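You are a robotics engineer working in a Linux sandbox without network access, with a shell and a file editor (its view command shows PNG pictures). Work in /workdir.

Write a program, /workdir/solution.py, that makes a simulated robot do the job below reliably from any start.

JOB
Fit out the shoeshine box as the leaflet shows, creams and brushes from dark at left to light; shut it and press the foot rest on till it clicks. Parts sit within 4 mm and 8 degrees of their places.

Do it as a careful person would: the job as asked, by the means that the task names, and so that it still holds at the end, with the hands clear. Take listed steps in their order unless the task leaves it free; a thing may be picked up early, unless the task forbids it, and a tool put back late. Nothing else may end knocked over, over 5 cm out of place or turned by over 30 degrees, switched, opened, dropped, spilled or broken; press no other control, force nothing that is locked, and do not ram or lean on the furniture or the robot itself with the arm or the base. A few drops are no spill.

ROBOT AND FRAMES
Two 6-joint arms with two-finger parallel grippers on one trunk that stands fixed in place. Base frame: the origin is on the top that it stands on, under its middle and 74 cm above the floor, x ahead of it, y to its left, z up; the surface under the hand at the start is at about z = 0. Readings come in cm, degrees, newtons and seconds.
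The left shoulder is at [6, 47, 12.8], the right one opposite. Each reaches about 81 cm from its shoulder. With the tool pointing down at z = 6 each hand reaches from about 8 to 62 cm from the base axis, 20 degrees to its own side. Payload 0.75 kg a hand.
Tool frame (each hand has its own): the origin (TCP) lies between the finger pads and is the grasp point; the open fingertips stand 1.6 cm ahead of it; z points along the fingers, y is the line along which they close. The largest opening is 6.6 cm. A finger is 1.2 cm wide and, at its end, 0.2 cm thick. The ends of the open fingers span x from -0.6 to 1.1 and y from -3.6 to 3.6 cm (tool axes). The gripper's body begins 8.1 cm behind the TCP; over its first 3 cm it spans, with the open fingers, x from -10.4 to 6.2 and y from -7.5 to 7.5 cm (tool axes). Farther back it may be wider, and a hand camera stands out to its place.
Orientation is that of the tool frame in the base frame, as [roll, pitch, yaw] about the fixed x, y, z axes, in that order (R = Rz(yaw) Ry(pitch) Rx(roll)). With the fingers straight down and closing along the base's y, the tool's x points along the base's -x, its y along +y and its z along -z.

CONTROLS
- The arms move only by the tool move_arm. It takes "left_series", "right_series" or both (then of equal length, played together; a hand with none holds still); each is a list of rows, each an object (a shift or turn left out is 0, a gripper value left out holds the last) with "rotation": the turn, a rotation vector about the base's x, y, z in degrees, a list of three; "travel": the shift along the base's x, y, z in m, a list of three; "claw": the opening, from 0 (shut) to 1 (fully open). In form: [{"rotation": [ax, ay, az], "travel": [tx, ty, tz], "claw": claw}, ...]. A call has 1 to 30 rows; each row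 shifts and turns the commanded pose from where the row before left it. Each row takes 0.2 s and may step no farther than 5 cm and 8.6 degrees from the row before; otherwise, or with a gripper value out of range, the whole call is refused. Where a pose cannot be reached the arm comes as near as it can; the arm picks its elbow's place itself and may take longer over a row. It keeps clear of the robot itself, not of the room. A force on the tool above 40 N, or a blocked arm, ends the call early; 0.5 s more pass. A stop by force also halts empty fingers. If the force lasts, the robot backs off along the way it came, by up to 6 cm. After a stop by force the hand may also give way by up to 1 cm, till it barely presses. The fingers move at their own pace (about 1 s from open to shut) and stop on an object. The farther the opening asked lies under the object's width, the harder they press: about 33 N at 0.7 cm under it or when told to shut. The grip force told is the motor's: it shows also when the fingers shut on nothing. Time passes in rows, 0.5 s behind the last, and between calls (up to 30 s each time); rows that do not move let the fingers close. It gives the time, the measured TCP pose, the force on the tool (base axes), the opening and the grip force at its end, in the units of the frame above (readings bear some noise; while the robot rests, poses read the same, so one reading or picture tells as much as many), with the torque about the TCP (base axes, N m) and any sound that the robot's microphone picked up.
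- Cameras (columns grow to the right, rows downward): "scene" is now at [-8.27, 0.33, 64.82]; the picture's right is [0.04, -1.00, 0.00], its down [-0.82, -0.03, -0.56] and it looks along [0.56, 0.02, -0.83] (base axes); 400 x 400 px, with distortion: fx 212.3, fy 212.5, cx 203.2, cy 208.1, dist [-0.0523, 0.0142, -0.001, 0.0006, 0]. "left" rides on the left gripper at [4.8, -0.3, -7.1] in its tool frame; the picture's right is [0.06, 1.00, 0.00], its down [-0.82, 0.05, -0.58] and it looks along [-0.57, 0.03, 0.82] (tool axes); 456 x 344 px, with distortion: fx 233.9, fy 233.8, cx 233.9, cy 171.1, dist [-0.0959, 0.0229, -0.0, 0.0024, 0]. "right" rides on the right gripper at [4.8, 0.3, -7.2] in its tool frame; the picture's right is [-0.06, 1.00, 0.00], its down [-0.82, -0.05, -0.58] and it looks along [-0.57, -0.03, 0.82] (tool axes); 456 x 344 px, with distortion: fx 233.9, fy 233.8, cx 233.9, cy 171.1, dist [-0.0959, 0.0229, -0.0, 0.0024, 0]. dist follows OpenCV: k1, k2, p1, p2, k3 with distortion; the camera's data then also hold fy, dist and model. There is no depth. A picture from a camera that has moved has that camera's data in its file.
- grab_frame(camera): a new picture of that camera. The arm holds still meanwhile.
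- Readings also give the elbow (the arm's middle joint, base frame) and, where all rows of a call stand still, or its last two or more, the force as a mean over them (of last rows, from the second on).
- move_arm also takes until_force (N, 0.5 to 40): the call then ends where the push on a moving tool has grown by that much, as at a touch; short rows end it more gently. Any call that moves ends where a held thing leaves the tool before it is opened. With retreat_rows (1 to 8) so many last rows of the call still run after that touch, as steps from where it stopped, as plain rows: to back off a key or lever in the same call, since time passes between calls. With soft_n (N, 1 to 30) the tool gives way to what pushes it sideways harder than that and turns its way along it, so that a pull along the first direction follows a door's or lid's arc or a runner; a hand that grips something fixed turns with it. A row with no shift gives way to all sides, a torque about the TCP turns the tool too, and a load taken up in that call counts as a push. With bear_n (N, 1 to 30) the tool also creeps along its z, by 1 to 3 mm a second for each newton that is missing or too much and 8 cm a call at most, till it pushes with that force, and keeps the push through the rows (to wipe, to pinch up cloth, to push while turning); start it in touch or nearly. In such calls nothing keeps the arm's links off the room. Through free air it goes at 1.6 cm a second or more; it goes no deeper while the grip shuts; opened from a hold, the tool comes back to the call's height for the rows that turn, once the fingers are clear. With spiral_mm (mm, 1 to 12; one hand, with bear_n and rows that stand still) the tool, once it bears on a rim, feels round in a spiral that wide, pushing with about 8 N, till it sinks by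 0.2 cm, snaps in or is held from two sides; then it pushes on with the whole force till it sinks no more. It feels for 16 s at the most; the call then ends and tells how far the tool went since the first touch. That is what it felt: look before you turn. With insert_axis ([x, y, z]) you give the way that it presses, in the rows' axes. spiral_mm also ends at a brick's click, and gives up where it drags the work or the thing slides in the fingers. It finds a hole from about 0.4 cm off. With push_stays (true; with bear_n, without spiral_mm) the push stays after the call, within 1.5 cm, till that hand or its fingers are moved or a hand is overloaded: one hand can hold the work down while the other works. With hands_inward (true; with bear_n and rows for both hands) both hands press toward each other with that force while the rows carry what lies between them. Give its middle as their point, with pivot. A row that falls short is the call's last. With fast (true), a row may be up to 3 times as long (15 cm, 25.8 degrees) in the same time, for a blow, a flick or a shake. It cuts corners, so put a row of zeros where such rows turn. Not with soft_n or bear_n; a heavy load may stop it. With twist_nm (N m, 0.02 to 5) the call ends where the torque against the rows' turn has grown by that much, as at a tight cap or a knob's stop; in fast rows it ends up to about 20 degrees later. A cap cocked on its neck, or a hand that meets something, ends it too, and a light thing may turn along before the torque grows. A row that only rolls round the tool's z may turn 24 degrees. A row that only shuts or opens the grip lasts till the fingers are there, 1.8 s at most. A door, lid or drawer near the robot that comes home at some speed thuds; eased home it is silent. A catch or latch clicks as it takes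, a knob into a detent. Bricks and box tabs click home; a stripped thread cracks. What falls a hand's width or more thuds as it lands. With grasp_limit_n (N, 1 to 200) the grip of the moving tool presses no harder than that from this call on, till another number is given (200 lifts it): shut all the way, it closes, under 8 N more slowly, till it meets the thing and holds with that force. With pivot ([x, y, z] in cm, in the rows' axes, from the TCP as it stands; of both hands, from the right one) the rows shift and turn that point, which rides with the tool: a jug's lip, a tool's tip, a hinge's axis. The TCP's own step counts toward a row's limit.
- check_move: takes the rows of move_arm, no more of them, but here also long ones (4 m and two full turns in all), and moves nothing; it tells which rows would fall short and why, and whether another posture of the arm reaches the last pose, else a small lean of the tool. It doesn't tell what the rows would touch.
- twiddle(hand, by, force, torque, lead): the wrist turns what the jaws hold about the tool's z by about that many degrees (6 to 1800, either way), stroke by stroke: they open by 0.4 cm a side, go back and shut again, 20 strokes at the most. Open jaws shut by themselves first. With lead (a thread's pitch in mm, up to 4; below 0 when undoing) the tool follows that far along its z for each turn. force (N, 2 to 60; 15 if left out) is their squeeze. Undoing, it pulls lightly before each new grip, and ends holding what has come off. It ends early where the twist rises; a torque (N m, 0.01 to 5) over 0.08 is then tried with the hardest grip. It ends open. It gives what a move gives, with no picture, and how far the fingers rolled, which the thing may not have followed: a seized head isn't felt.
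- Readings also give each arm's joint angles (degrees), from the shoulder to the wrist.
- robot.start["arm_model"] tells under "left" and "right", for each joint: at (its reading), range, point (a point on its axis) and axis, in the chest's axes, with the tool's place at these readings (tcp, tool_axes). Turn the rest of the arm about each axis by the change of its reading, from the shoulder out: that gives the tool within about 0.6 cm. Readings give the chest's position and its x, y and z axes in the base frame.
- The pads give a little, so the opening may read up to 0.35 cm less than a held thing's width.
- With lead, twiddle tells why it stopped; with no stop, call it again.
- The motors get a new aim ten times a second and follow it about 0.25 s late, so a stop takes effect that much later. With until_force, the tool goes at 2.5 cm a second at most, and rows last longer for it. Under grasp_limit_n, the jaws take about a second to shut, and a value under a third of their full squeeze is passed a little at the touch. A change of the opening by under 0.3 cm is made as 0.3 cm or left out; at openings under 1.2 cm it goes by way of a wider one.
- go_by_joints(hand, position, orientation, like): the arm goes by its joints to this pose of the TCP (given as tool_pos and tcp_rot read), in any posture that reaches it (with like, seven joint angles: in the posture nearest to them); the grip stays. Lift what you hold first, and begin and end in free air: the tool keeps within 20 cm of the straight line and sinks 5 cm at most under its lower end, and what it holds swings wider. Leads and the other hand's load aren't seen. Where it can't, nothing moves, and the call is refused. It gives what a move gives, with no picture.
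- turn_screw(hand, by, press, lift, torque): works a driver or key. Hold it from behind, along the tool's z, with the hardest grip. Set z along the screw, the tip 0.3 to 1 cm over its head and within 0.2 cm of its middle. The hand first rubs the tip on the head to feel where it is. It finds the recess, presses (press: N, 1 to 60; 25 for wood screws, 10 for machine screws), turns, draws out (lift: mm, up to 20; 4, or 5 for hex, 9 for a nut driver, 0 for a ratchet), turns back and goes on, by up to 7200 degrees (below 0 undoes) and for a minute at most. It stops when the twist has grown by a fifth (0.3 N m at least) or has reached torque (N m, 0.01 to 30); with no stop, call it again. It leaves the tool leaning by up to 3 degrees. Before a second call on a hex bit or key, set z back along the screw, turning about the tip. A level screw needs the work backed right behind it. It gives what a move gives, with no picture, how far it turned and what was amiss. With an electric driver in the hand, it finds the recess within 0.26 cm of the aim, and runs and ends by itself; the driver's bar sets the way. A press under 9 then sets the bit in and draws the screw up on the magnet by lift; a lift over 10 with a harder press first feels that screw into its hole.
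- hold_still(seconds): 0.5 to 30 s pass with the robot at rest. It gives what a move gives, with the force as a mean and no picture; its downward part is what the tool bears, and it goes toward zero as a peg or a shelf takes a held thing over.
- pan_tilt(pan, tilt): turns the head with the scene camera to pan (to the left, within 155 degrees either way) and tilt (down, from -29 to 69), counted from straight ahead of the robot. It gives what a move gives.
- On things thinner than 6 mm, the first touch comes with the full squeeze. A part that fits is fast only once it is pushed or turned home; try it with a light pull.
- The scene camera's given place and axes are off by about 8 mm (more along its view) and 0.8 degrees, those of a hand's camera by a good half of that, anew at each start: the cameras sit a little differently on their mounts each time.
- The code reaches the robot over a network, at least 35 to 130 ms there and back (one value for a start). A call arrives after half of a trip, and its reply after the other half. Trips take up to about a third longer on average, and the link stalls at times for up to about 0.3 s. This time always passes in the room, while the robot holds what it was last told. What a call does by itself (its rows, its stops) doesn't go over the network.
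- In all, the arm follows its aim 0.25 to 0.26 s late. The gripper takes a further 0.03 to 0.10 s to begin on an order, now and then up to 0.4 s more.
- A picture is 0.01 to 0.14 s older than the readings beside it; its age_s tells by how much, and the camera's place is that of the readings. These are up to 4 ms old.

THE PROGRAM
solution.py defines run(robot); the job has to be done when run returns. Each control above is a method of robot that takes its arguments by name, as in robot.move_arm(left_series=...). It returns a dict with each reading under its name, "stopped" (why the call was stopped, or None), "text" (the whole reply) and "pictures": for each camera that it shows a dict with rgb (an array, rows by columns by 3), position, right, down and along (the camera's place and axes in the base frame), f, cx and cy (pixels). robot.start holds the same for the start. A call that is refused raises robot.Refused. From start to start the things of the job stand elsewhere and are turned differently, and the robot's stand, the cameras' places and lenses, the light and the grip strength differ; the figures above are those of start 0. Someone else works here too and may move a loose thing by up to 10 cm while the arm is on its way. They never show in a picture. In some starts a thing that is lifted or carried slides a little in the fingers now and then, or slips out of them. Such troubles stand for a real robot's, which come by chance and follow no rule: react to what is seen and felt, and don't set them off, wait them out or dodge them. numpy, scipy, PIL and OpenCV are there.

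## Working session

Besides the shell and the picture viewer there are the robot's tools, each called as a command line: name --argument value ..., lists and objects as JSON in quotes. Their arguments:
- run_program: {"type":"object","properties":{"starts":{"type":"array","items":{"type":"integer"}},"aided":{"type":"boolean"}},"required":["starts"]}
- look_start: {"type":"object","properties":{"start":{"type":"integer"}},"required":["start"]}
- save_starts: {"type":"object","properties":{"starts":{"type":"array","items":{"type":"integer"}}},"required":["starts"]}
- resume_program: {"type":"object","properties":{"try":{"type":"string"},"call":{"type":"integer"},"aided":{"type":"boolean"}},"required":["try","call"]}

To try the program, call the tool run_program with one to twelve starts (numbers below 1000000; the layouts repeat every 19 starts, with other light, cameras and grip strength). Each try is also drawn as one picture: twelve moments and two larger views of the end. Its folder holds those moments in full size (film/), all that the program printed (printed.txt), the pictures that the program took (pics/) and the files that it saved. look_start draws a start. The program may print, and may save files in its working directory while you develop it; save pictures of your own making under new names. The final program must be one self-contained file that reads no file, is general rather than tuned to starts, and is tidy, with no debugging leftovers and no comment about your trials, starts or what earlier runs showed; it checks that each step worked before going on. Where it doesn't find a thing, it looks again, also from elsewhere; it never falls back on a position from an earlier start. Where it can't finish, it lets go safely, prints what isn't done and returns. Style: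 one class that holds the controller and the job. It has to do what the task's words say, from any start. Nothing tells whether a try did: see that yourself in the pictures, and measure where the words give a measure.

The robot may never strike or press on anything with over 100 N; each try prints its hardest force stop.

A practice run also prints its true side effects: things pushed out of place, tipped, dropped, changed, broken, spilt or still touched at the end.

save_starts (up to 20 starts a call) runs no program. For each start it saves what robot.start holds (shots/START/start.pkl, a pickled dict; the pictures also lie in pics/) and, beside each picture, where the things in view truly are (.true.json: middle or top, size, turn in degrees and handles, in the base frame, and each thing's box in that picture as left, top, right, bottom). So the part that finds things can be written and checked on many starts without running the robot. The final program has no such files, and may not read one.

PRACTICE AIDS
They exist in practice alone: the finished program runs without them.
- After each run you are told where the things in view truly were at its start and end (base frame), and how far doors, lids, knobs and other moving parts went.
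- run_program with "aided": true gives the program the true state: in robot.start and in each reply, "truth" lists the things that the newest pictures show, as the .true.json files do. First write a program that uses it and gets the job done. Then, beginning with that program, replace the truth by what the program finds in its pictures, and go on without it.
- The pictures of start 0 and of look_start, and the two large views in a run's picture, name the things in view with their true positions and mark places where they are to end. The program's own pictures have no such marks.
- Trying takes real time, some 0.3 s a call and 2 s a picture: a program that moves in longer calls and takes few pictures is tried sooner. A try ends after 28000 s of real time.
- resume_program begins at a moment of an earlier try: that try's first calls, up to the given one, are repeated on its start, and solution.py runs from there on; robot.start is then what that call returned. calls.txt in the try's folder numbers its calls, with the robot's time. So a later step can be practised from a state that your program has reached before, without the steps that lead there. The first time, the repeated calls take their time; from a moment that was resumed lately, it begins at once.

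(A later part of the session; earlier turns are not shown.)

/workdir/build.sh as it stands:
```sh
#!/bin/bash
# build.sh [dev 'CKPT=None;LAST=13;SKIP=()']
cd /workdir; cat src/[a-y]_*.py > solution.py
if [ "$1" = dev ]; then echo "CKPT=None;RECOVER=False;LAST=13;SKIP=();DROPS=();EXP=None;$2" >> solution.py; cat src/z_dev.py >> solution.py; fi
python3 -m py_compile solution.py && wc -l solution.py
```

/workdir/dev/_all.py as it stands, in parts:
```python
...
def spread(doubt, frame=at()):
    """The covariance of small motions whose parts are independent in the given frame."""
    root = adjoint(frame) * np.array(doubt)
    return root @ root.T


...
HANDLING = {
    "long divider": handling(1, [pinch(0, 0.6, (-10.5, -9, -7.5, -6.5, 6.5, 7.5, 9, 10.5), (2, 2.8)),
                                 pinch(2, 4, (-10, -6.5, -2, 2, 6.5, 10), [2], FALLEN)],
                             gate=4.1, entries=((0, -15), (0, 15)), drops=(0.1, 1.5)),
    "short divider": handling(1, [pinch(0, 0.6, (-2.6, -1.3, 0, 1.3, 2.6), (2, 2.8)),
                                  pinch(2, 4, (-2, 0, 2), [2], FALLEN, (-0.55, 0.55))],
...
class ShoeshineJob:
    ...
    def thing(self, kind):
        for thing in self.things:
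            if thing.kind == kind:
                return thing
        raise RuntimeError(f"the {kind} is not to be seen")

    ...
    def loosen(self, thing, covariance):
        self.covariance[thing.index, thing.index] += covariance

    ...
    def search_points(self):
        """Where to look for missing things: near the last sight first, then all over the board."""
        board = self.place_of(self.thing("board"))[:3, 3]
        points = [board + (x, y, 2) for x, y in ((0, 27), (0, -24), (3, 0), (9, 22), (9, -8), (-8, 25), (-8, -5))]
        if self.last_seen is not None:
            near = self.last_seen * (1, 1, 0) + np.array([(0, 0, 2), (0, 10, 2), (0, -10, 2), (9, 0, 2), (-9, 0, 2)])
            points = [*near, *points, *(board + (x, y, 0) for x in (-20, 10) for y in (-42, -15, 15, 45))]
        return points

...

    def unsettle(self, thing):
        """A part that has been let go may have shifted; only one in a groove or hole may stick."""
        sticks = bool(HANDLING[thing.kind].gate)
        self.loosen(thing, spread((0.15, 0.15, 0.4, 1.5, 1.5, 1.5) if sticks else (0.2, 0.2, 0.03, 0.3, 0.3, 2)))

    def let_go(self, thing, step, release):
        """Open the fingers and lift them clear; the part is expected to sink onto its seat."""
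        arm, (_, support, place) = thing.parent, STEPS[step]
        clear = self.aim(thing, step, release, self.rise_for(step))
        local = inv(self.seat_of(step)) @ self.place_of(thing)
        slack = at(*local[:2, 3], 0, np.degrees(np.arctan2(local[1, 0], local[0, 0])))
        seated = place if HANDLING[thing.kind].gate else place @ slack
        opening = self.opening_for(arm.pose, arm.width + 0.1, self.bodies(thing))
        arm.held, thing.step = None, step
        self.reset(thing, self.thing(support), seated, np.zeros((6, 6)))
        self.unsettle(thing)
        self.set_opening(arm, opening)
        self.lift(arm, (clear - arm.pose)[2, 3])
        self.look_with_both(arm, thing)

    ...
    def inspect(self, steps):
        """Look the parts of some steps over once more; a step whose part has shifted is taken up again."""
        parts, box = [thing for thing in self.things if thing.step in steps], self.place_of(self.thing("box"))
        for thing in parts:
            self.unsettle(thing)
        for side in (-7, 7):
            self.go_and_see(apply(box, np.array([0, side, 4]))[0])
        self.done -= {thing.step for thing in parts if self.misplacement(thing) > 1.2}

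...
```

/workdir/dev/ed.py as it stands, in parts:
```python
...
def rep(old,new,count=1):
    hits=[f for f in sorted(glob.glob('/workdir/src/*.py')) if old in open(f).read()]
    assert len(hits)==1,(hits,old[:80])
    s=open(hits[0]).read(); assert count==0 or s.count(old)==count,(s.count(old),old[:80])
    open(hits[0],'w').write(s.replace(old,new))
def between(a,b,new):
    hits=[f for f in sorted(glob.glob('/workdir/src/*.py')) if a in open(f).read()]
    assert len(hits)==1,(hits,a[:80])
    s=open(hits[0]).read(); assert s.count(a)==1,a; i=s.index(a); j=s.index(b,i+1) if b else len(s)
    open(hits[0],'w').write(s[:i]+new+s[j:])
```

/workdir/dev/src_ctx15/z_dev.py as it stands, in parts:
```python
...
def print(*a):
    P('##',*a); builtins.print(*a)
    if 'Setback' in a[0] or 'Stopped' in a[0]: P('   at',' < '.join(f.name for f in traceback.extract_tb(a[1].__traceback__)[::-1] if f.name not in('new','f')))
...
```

```bash
cd /workdir && cat src/c_vision.py
```

```text
# ------------------------------------------------------------------ vision

# Log colours are handled as brightness and two opponent hues.
OPPONENT = np.array([(1 / 3, 1 / 3, 1 / 3), (0.9, 0, -0.9), (-0.6, 1.2, -0.6)], np.float32).T
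DARK_OFFSET = 14
NEAR = 19  # pixels to a cm from which on a thing counts as near
GLOSS = 1.0  # how much brighter a black face may look where it mirrors a light
# For each colour: the mean of these three, their spread, and how the first hue changes
# with the brightness. The last row is for UNKNOWN.
COLOURS = np.array([
    (4.71, -0.26, 0.02, 0.25, 0.06, 0.025, -0.02),
    (5.13, 0.38, 0.11, 0.31, 0.11, 0.04, -0.35),
    (4.34, 0.66, -0.02, 0.47, 0.16, 0.04, -0.28),
    (4.70, 0.50, 0.12, 0.52, 0.10, 0.035, -0.28),
    (4.00, 0.09, 0.01, 0.52, 0.09, 0.03, -0.03),
    (4.70, 0.66, -0.05, 0.39, 0.14, 0.07, -0.55),
    (5.40, 0.02, 0.02, 0.22, 0.06, 0.025, -0.22),
    (5.33, 0.12, 0.05, 0.20, 0.06, 0.025, -0.43),
    (3.80, 0.06, 0.01, 0.46, 0.08, 0.025, -0.05),
    (4.19, 1.20, -0.60, 0.30, 0.20, 0.12, -0.15),
    (4.60, 0.79, 0.13, 0.35, 0.10, 0.04, -0.20),
    (4.10, 1.20, 0.40, 0.50, 0.30, 0.22, -0.04),
    (5.04, 0.10, 0.03, 0.40, 0.08, 0.03, -0.15),
    (3.50, 0.80, -0.02, 0.55, 0.20, 0.06, -0.10),
    (3.67, 0.11, 0.03, 0.60, 0.10, 0.03, -0.02),
    (4.70, 0.25, 0.04, 0.70, 0.40, 0.12, 0.00)], np.float32)


def camera(picture):
    rgb = picture["rgb"].astype(np.float32) + DARK_OFFSET
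    grey = rgb.mean(2)
    smooth = (cv2.GaussianBlur(grey, (0, 0), 0.5)[..., None]
              + cv2.GaussianBlur(rgb - grey[..., None], (0, 0), 0.9))
    axes = Rotation.from_matrix(np.c_[picture["right"], picture["down"], picture["along"]])
    return SimpleNamespace(
        image=np.maximum(smooth, 5), size=np.array(grey.shape[::-1]), tint=np.zeros(3),
        focal=np.array([picture["f"], picture.get("fy", picture["f"])]),
        middle=np.array([picture["cx"], picture["cy"]]),
        lens=np.array(picture.get("dist", np.zeros(5)), float),
        given=pose(axes.as_matrix(), picture["position"]))


def halved(cam):
    """The picture at half its resolution, for things so near that the models are too coarse."""
    image = cv2.resize(cam.image, None, fx=0.5, fy=0.5, interpolation=cv2.INTER_AREA)
    return SimpleNamespace(image=image, size=cam.size // 2, focal=cam.focal / 2, middle=cam.middle / 2 - 0.25,
                           lens=cam.lens)


def distort(cam, m):
    k1, k2, p1, p2, k3 = cam.lens
    x, y = m[..., 0], m[..., 1]
    r2 = np.minimum(x * x + y * y, 4)
    radial = 1 + r2 * (k1 + r2 * (k2 + r2 * k3))
    return np.stack([x * radial + 2 * p1 * x * y + p2 * (r2 + 2 * x * x),
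                     y * radial + 2 * p2 * x * y + p1 * (r2 + 2 * y * y)], -1)


def project(cam, points):
    return distort(cam, points[..., :2] / np.maximum(points[..., 2:], 0.5)) * cam.focal + cam.middle


def rays(cam, pixels):
    m = wanted = (pixels - cam.middle) / cam.focal
    for _ in range(5):
        m = m + wanted - distort(cam, m)
    return unit(np.c_[m, np.ones(len(m))])


def in_picture(cam, points, margin=3):
    pixels = project(cam, points)
    return (points[..., 2] > 2) & ((pixels > margin) & (pixels < cam.size - 1 - margin)).all(-1)


def cast(items, directions):
    """Distance, colour and normal where rays first meet a list of (shape, pose)."""
    depth = np.full(len(directions), 1e3)
    colour, normal = np.full(len(directions), UNKNOWN), np.zeros((len(directions), 3))
    for body, T in items:
        eye, R = inv(T)[:3, 3], T[:3, :3]
        among = rays_near(directions, apply(T, body.centre)[0], norm(body.half))
        local = directions[among] @ R
        for part in body.seen if len(among) else ():
            near = rays_near(local, part.centre - eye, part.radius)
            if not len(near):
                continue
            rate = local[near] @ part.planes[:, :3].T + 1e-12
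            t = -(part.planes[:, :3] @ eye + part.planes[:, 3]) / rate
            entries = np.where(rate < 0, t, -1e9)
            first, index = entries.max(1), among[near]
            hit = (first > 0) & (first < np.where(rate > 0, t, 1e9).min(1)) & (first < depth[index])
            index = index[hit]
            depth[index], colour[index] = first[hit], part.colour
            normal[index] = part.planes[entries[hit].argmax(1), :3] @ R.T
    return depth, colour, normal


def rays_near(directions, centre, radius):
    along = directions @ centre
    return np.nonzero((centre @ centre - along ** 2 < radius ** 2) & (along > -radius))[0]


def trace(cam, body, T, others):
    """The edges of a body that should show: points, pixels, normals, colours, Jacobian."""
    point, direction, face_a, face_b = np.swapaxes(body.samples, 0, 1)
    to_eye = inv(T)[:3, 3] - point
    a, b = (face_a * to_eye).sum(1), (face_b * to_eye).sum(1)
    crease = (a > 0) & (b > 0) & ((face_a * face_b).sum(1) < 0.6)
    keep = ((a * b < 0) | crease) & in_picture(cam, apply(T, point))
    point, direction = point[keep], direction[keep]
    seen = apply(T, point)
    pixel = project(cam, seen)
    rates = np.stack([project(cam, apply(T, point + 0.01 * e)) - pixel for e in np.eye(3)], -1) * 100
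    tangent = np.einsum("nij,nj->ni", rates, direction)
    normal = unit(tangent)[:, ::-1] * (-1, 1)
    sides = rays(cam, np.r_[pixel - 0.3 * normal, pixel + 0.3 * normal])
    depth, colour, facing = (v.reshape(2, len(pixel), *v.shape[1:])
                             for v in cast([(body, T), *others], sides))
    shows = ((colour[0] != colour[1]) | ((facing[0] * facing[1]).sum(1) < 0.8)
             | (np.abs(depth[0] - depth[1]) > 0.6))
    nearer, farther = np.sort(depth, 0) - norm(seen)
    slack = 0.15 + 0.005 * norm(seen)
    keep = (shows & (farther > -slack) & (nearer < slack) & (nearer > -slack - 0.6 * (a * b < 0)[keep])
            & (norm(tangent) > 0.25 * cam.focal[0] / norm(seen)))
    if body.seen[0].colour != ROBOT:
        colour[(colour == ROBOT) & (depth > norm(seen) + 3)] = UNKNOWN
        keep &= (colour != ROBOT).all(0)
    slope = np.einsum("nij,ni->nj", rates, normal)
    return SimpleNamespace(pixel=pixel[keep], normal=normal[keep], colour=colour[:, keep],
                           length=norm(tangent[keep]),
                           jacobian=np.c_[slope, np.radians(np.cross(point, slope))][keep])


def contrasts(cam, edges, reach):
    """How strongly the expected change of colour shows at offsets across each edge."""
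    offsets = np.arange(-reach - 1, reach + 1.01, 0.5)
    profile = 0
    for aside in (-1.2, 0, 1.2):
        start = edges.pixel + aside * edges.normal[:, ::-1] * (1, -1)
        p = (start[:, None] + offsets[:, None] * edges.normal[:, None]).astype(np.float32)
        profile += cv2.remap(cam.image, p[..., 0], p[..., 1], cv2.INTER_LINEAR,
                             borderMode=cv2.BORDER_REPLICATE) / 3
    profile = (np.log(profile) if reach > 5 else profile / profile.mean(1, keepdims=True)) @ OPPONENT
    change = 0.5 * (profile[:, 4:] - profile[:, :-4]) + profile[:, 3:-1] - profile[:, 1:-3]
    a, b = edges.colour
    expected, size = COLOURS[b, :3] - COLOURS[a, :3], norm(change)
    known = (a != UNKNOWN) & (b != UNKNOWN) & (norm(expected) > 0.38)
    shining = expected + np.outer(1 * (b == BLACK) - (a == BLACK), (GLOSS, 0, 0))
    match = np.einsum("nok,snk->sno", change, unit(np.array([expected, shining]))).max(0)
    contrast = np.where(known[:, None], 0.8 * np.maximum(match, 0) + 0.2 * size * (match > -0.3 * size), size)
    return offsets[2:-2], contrast, np.where(known, 1.0, 0.6) * np.minimum(edges.length * 0.1, 1)


def saturate(contrast):
    return contrast ** 2 / (contrast ** 2 + 0.04)


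def search(J, offsets, contrast, weight, rounds=5, tries=1200):
    """Cross-entropy search for the best fit, with a unit Gaussian prior."""
    gain = saturate(contrast)
    gain = ((gain - 0.7 * gain.mean(1, keepdims=True)) * weight[:, None]).astype(np.float32)
    random, mean, spread = np.random.default_rng(0), np.zeros(6), np.eye(6)
    for _ in range(rounds):
        u = np.r_[[mean], random.multivariate_normal(mean, spread, tries)]
        blur = max(1.0, 0.5 * np.sqrt(((J @ spread) * J).sum(1).mean()))
        index = np.clip(np.round((u @ J.T - offsets[0]) * 2).astype(int), 0, len(offsets) - 1)
        score = cv2.GaussianBlur(gain, (0, 0), blur, sigmaY=0.01)[np.arange(len(J)), index].sum(1)
        best = u[np.argsort(0.15 * (u ** 2).sum(1) - 100 * score / (weight.sum() + 10))[:tries // 25]]
        mean, spread = best.mean(0), 1.3 * np.cov(best.T) + 1e-6 * np.eye(6)
    return mean


def refine(J, offsets, contrast, weight, u, widths):
    """Robust least squares onto the nearest contrast peaks; gives the data's information."""
    a, b, c = contrast[:, :-2], contrast[:, 1:-1], contrast[:, 2:]
    is_peak = (b > a) & (b >= c)
    order = np.argsort(-b * is_peak, 1)[:, :5]
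    place = offsets[1:-1] + 0.25 * (a - c) / np.minimum(a - 2 * b + c, -1e-6) * is_peak
    place, height = (np.take_along_axis(v, order, 1) for v in (place, saturate(b * is_peak)))
    step = np.zeros(6)
    for width in widths:
        share = height * np.exp(-0.5 * ((place - (J @ step)[:, None]) / width) ** 2)
        share *= (weight / (3 * width ** 2) / (share.sum(1) + 0.15))[:, None]
        information = (J.T * share.sum(1)) @ J
        step = np.linalg.solve(information + np.eye(6), J.T @ (share * place).sum(1) - u)
    found = (height * np.exp(-0.5 * (place - (J @ step)[:, None]) ** 2)).max(1)
    return u + step, information, found


def darkness(cam, body, T):
    """How much darker the picture is just inside a body's outline than just outside it."""
    edges = trace(cam, body, T, [])
    outward = 2.0 * (edges.colour[1] == UNKNOWN) - 2.0 * (edges.colour[0] == UNKNOWN)
    outer, inner = (cam.image[tuple(np.round(edges.pixel + side[:, None] * edges.normal).astype(int).T[::-1])].mean(1)
                    for side in (outward, -outward))
    return np.log(outer / inner).sum() / (np.count_nonzero(outward) + 1)


def learnt(covariance, H, root, u, information):
    """The change of a state and its new covariance after a fit of the motion root @ u, whose slopes are H."""
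    gain = covariance @ H.T @ np.linalg.inv(root).T
    return gain @ u, covariance - gain @ (np.eye(6) - np.linalg.inv(np.eye(6) + information)) @ gain.T


def align(cam, body, T, covariance, others):
    """Fit a body, expected at pose T in the camera's frame, to the picture's edges.

    The result's small motion is root @ u, where u has a unit Gaussian prior."""
    values, vectors = np.linalg.eigh(covariance)
    root, u = vectors * np.sqrt(np.maximum(values, 1e-10)), np.zeros(6)
    edges = trace(cam, body, T, others)
    if len(edges.pixel) < 12:
        return None
    if np.median(edges.length) > NEAR and body.seen[0].colour != ROBOT:
        return align(halved(cam), body, T, covariance, others)
    J = edges.jacobian @ root
    doubt = np.percentile(norm(J), 80)
    if doubt > 1.5:
        u = search(J, *contrasts(cam, edges, int(min(3 * doubt + 4, 40))))
    for reach, widths in ((6, (2.2, 2.2, 1.6, 1.6, 1.2)), (4, (1.5, 1.2, 1, 0.8, 0.8, 0.8)))[int(doubt < 0.7):]:
        if u.any():
            edges = trace(cam, body, T @ motion(root @ u), others)
        if len(edges.pixel) < 12:
            return None
        offsets, contrast, weight = contrasts(cam, edges, reach)
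        u, information, found = refine(edges.jacobian @ root, offsets, contrast, weight, u, widths)
    return SimpleNamespace(root=root, u=u, information=information, pose=T @ motion(root @ u),
                           quality=found @ weight / weight.sum(), amount=weight.sum())
```

```bash
cd /workdir && cat > dev/z2.py <<'E'
import glob,re,sys,collections,numpy as np
D=collections.defaultdict(list)
for f in sorted(glob.glob('/workdir/runs/03[12]_start*/dev.txt')+glob.glob('/workdir/runs/02[567]_start*/dev.txt')):
    k=None
    for l in open(f):
        if l.startswith('STEP'): k=' '.join(l.split(' call')[0].split()[2:])
        if l.startswith('  sits'):
            v=[float(x) for x in re.findall(r'-?\d+\.\d*',l)]
            D[k].append((v[0],np.hypot(v[1],v[2]),v[3],f.split('/')[-2]))
for k,v in D.items():
    a=np.array([x[:3] for x in v]); print('%-14s'%k,len(a),'mis',np.sort(a[:,0])[-4:].round(2),'xy',np.sort(a[:,1])[-4:].round(2),'z',np.sort(a[:,2])[-4:].round(2),'zmin %.2f'%a[:,2].min())
E
python3 dev/z2.py; grep -h "##" runs/032_*/dev.txt | grep -v Done; grep -n "HANDLING" -A22 src/b_model.py | head -70
```

```text
long divider   51 mis [0.63 0.65 0.65 0.71] xy [0.13 0.15 0.23 0.23] z [0.25 0.29 0.3  0.3 ] zmin 0.05
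short divider  133 mis [0.8  0.89 3.59 6.88] xy [0.15 0.19 0.32 0.47] z [0.22 0.42 0.47 3.84] zmin -1.96
black cream    43 mis [0.59 0.61 0.63 0.73] xy [0.17 0.18 0.18 0.21] z [0.01 0.01 0.01 0.01] zmin -0.02
brown cream    43 mis [0.62 0.65 0.65 0.66] xy [0.18 0.19 0.19 0.19] z [0.01 0.01 0.01 0.02] zmin 0.00
white cream    44 mis [0.57 0.57 0.57 0.57] xy [0.16 0.17 0.17 0.17] z [0.02 0.03 0.03 0.05] zmin 0.01
black brush    45 mis [1.37 1.39 1.42 2.45] xy [0.41 0.42 0.42 0.72] z [0.01 0.01 0.01 0.02] zmin -0.04
cream brush    45 mis [0.76 0.8  1.24 1.25] xy [0.23 0.24 0.37 0.37] z [0.01 0.01 0.01 0.01] zmin -0.01
lid            41 mis [0.57 0.57 0.59 0.59] xy [0.19 0.2  0.2  0.21] z [-0.1  -0.09 -0.07 -0.06] zmin -0.22
foot rest      41 mis [0.45 0.47 0.48 0.49] xy [0.16 0.17 0.17 0.19] z [0.18 0.18 0.18 0.2 ] zmin 0.10
dauber         83 mis [0.46 0.54 0.71 0.91] xy [0.06 0.07 0.07 0.11] z [0.09 0.09 0.12 0.12] zmin -0.45
shoe horn      41 mis [0.26 0.29 0.35 0.54] xy [0.06 0.06 0.06 0.11] z [0.08 0.1  0.11 0.25] zmin -0.06
## Setback: the white cream has slipped out of the fingers
## Setback: the pictures do not agree on: box
## Setback: the pictures do not agree on: box
## Setback: the pictures do not agree on: box
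## Setback: the pictures do not agree on: box
## Setback: the pictures do not agree on: box
## Setback: the pictures do not agree on: box
## Setback: not where it was: lid
## Setback: not where it was: black cream
```

```bash
cd /workdir && sed -n 1,60p runs/032_start87/dev.txt | cut -c1-200; echo ......; sed -n 1,32p runs/032_start88/dev.txt | cut -c1-200; cat dev/b3.py
```

```text
RECOVER 0
 anchor 5 left [ 0.01 -0.22 -0.12 -0.   -0.06  0.01] [ 0.01 -0.22 -0.12 -0.   -0.06  0.01] [0.6, -4.9, 0.0, 71.9, -1.0, 85.7, 0.6]
 anchor 6 right [ 0.08 -0.22 -0.09 -0.13 -0.08  0.08] [ 0.08 -0.22 -0.09 -0.13 -0.08  0.08] [-1.3, -5.0, 0.0, 72.1, 1.7, 85.7, -0.9]
  look 8 scene box [] | None None bad: []
 adopt 8 scene board [53.4  5.3  0.   0.   0.  -0.5] q0.54 g1.3 sh1.00 sc49
 adopt 8 scene leaflet [23.6  6.5  0.  -0.   0.  -3.1] q0.54 g3.7 sh1.00 sc87
 adopt 8 scene box [50.1 -0.3  0.9  0.  -0.  -0.1] q0.61 g2.1 sh1.00 sc49
 adopt 8 scene lid [ 53.5 -30.3   0.9  -0.   -0.   89.5] q0.71 g2.5 sh1.00 sc58
  look 10 left box 0.00 | None None bad: ['box']
## Setback: the pictures do not agree on: box
   at take_stock < survey < recover < work
RECOVER 10
  look 13 scene box [] | None None bad: []
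 adopt 13 scene board [53.4  5.5 -0.   0.   0.  -0.3] q0.54 g1.3 sh1.00 sc50
 adopt 13 scene leaflet [23.6  6.5  0.  -0.  -0.  -3.2] q0.54 g3.6 sh1.00 sc87
 adopt 13 scene box [50.2 -0.2  0.9  0.  -0.   0.1] q0.61 g2.1 sh1.00 sc49
 adopt 13 scene lid [ 53.5 -30.3   0.9  -0.   -0.   89.5] q0.71 g2.6 sh1.00 sc58
  look 15 left box 0.00 | None None bad: ['box']
## Setback: the pictures do not agree on: box
   at take_stock < survey < recover < work
RECOVER 15
  look 18 scene box [] | None None bad: []
 adopt 18 scene board [53.4  5.3  0.   0.   0.  -0.3] q0.54 g1.3 sh0.99 sc50
 adopt 18 scene leaflet [23.6  6.5  0.  -0.  -0.  -3.1] q0.54 g3.7 sh1.00 sc87
 adopt 18 scene box [50.2 -0.3  0.9  0.  -0.  -0. ] q0.62 g2.1 sh1.00 sc50
 adopt 18 scene lid [ 53.5 -30.3   0.9  -0.   -0.   89.6] q0.71 g2.5 sh1.00 sc58
  look 20 left box 0.00 | None None bad: ['box']
## Setback: the pictures do not agree on: box
   at take_stock < survey < recover < work
RECOVER 20
  look 23 scene box [] | None None bad: []
 adopt 23 scene board [53.3  5.8 -0.   0.   0.   0. ] q0.57 g1.3 sh1.00 sc54
 adopt 23 scene leaflet [23.5  6.4  0.  -0.  -0.  -3.2] q0.55 g3.7 sh1.00 sc89
 adopt 23 scene box [50.1 -0.1  0.9  0.  -0.  -0.2] q0.61 g2.1 sh1.00 sc48
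 adopt 23 scene lid [ 53.5 -30.2   0.9  -0.   -0.   89.4] q0.71 g2.5 sh1.00 sc58
  look 25 left box 0.00 | None None bad: ['box']
## Setback: the pictures do not agree on: box
   at take_stock < survey < recover < work
RECOVER 25
  look 28 scene box [] | None None bad: []
 adopt 28 scene board [53.4  5.5  0.   0.   0.  -0.2] q0.54 g1.3 sh1.00 sc51
 adopt 28 scene leaflet [23.6  6.5  0.  -0.  -0.  -3. ] q0.53 g3.7 sh1.00 sc86
 adopt 28 scene box [50.2 -0.2  0.9  0.  -0.  -0.1] q0.61 g2.1 sh1.00 sc49
 adopt 28 scene lid [ 53.5 -30.3   0.9  -0.   -0.   89.5] q0.71 g2.6 sh1.00 sc59
  look 30 left box 0.00 | None None bad: ['box']
 adopt 30 left cream brush [55.9 37.2  0.9 -0.  -0.   0.5] q0.75 g3.6 sh0.91 sc126
 adopt 30 left brown cream [48.1 38.6  0.9 -0.   0.  46.9] q0.70 g2.1 sh0.99 sc73
 adopt 30 left black cream [48.4 30.1  0.9 -0.   0.  34.5] q0.79 g1.7 sh0.98 sc70
 adopt 30 left dauber [55.6 26.9  0.9 -0.   0.  54.1] q0.54 g2.4 sh0.98 sc29
 adopt 30 left dauber [ 56.4  20.8   0.9   0.    0.  121.7] q0.71 g2.3 sh1.00 sc45
  look 33 right box 0.62 | None None bad: []
 adopt 33 right long divider [62.7 -1.   0.9 -0.  -0.  -0.6] q0.54 g2.4 sh0.97 sc40
 adopt 33 right foot rest [63.2 23.1  0.9 -0.   0.  -0.8] q0.71 g2.6 sh0.99 sc39
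  look 35 right box 0.69 | None None bad: []
 adopt 35 right white cream [ 49.   22.6   0.9   0.    0.  -36.2] q0.75 g3.9 sh0.93 sc105
 adopt 35 right black brush [63.3 37.6  0.9 -0.  -0.  -0.9] q0.85 g2.5 sh0.74 sc94
  look 38 left box None | q 0.86 [49.45 38.72  0.9   0.   -0.   47.54] bad: ['foot rest']
 adopt 38 left short divider [39.4 31.4  0.9  0.   0.  88.9] q0.65 g3.0 sh1.00 sc62
 adopt 38 left shoe horn [39.4 39.3  0.9  0.  -0.  -0.8] q0.68 g2.1 sh1.00 sc54
 adopt 38 left short divider [39.3 26.3  0.9  0.   0.  88.6] q0.70 g2.7 sh0.80 sc59
......
RECOVER 0
 anchor 5 left [ 0.03 -0.24 -0.1  -0.01  0.05  0.03] [ 0.03 -0.24 -0.1  -0.01  0.05  0.03] [0.9, -5.1, 0.0, 71.7, -1.2, 85.0, 0.8]
 anchor 6 right [-0.02 -0.29 -0.01 -0.08 -0.2  -0.01] [-0.02 -0.29 -0.01 -0.08 -0.2  -0.01] [-1.2, -4.7, 0.0, 71.7, 2.0, 86.3, -1.2]
  look 8 scene box [] | None None bad: []
 adopt 8 scene board [50.3  6.2 -0.   0.  -0.  -0.2] q0.65 g1.3 sh0.98 sc87
 adopt 8 scene leaflet [18.8 12.5  0.  -0.   0.   2.8] q0.56 g3.6 sh1.00 sc113
 adopt 8 scene box [46.6  0.6  0.9  0.   0.  -0.1] q0.67 g1.9 sh1.00 sc67
 adopt 8 scene lid [ 50.  -29.1   0.9  -0.    0.   89.8] q0.78 g2.3 sh1.00 sc79
 adopt 10 left box [ 46.8  -0.1   0.9  -0.    0.  179.6] q0.82 g1.3 sh0.06 sc38
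  look 10 left box 0.85 | None None bad: []
 adopt 10 left cream brush [56.  38.1  0.9 -0.  -0.  -0.6] q0.78 g3.9 sh0.91 sc135
 adopt 10 left black brush [63.2 38.   0.9  0.   0.   2.2] q0.79 g2.8 sh0.59 sc82
 adopt 10 left short divider [38.9 26.6  0.9 -0.   0.  89.4] q0.73 g2.8 sh1.00 sc78
 adopt 10 left brown cream [ 49.   39.1   0.9   0.    0.  132.4] q0.76 g1.9 sh1.00 sc70
 adopt 10 left black cream [ 49.   31.    0.9   0.   -0.  128.5] q0.80 g1.8 sh1.00 sc68
 adopt 10 left foot rest [63.1 23.6  0.9 -0.  -0.  -0.4] q0.59 g2.4 sh1.00 sc41
 adopt 10 left dauber [56.4 21.4  0.9  0.  -0.  10.5] q0.63 g2.4 sh1.00 sc35
 adopt 10 left short divider [39.  31.6  0.9 -0.   0.  89.5] q0.67 g2.7 sh1.00 sc64
 adopt 10 left dauber [56.5 27.5  0.9 -0.   0.  51.2] q0.70 g1.6 sh1.00 sc33
 adopt 10 left short divider [39.  21.6  0.9 -0.   0.  89.2] q0.69 g2.5 sh1.00 sc63
  look 13 right box 0.00 | None None bad: ['box']
## Setback: the pictures do not agree on: box
   at take_stock < survey < recover < work
RECOVER 13
  look 16 scene box [] | None None bad: []
 adopt 16 scene board [50.3  6.  -0.   0.  -0.  -0.3] q0.65 g1.3 sh0.98 sc88
 adopt 16 scene leaflet [18.8 12.5  0.  -0.   0.   2.8] q0.57 g3.6 sh1.00 sc117
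 adopt 16 scene box [46.6  0.5  0.9  0.   0.   0. ] q0.67 g1.9 sh1.00 sc66
 adopt 16 scene lid [ 49.9 -29.1   0.9  -0.    0.   89.9] q0.78 g2.4 sh1.00 sc82
 adopt 18 left box [ 46.2   1.2   0.9  -0.    0.  178.5] q0.54 g1.3 sh0.02 sc17
  look 18 left box 0.45 | None None bad: ['board']
 adopt 18 left white cream [ 47.9  24.4   0.9   0.   -0.  120.1] q0.74 g4.5 sh0.64 sc90
from rp import *
from PIL import Image
run,s=sys.argv[1],int(sys.argv[2]); kind=sys.argv[4]; ims=[]
for n in map(int,sys.argv[3].split(',')):
    e=entry(run,s,n); cam=entry_cam(e); i,T,q=est(e,kind)[0]
    px=trace(cam,unname(e['things'][i][1]),inv(e['C'])@T,entry_items(e,[i])).pixel
    c=px.mean(0); h=max(np.ptp(px,axis=0).max()/2+14,50); x0,y0=int(max(c[0]-h,0)),int(max(c[1]-h,0)); box=(x0,y0,int(x0+2*h),int(y0+2*h)); sc=max(1,int(round(480/(2*h))))
    a=overlay(e,[],box,sc,.55); b=overlay(e,[kind],box,sc,.55)
    ims.append(np.vstack([np.array(Image.fromarray(np.asarray(x)).resize((480,480))) for x in (a,b)]))
Image.fromarray(np.hstack(ims)).save('/workdir/pics/m.png')
```

```bash
cd /workdir && python3 - <<'E'
exec(open('dev/ed.py').read())
import inspect
print(inspect.signature(rep))
E
cat dev/ed.py
```

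```text
(old, new, count=1)
import glob
def rep(old,new,count=1):
    hits=[f for f in sorted(glob.glob('/workdir/src/*.py')) if old in open(f).read()]
    assert len(hits)==1,(hits,old[:80])
    s=open(hits[0]).read(); assert count==0 or s.count(old)==count,(s.count(old),old[:80])
    open(hits[0],'w').write(s.replace(old,new))
def between(a,b,new):
    hits=[f for f in sorted(glob.glob('/workdir/src/*.py')) if a in open(f).read()]
    assert len(hits)==1,(hits,a[:80])
    s=open(hits[0]).read(); assert s.count(a)==1,a; i=s.index(a); j=s.index(b,i+1) if b else len(s)
    open(hits[0],'w').write(s[:i]+new+s[j:])
```

```bash
cd /workdir && python3 - <<'E'
exec(open('dev/ed.py').read())
rep('((0, 27), (0, -24), (3, 0), (9, 22)','((0, -4), (0, 27), (0, -24), (9, 22)')
between('    def unsettle(self, thing):','    def let_go(','''    def unsettle(self, thing, home=False):
        """A part that has been let go may have shifted; one in a groove or hole may stick, but stays once home."""
        if HANDLING[thing.kind].gate:
            self.loosen(thing, (0.05 if home else 1) * spread((0.15, 0.15, 0.4, 1.5, 1.5, 1.5)))
        else:
            self.loosen(thing, spread((0.2, 0.2, 0.03, 0.3, 0.3, 2)))

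''')
rep('''        for thing in parts:
            self.unsettle(thing)
        for side in''','''        for thing in parts:
            self.unsettle(thing, home=True)
        for side in''')
E
./build.sh dev 'LAST=-1'
```

```text
2509 solution.py
```

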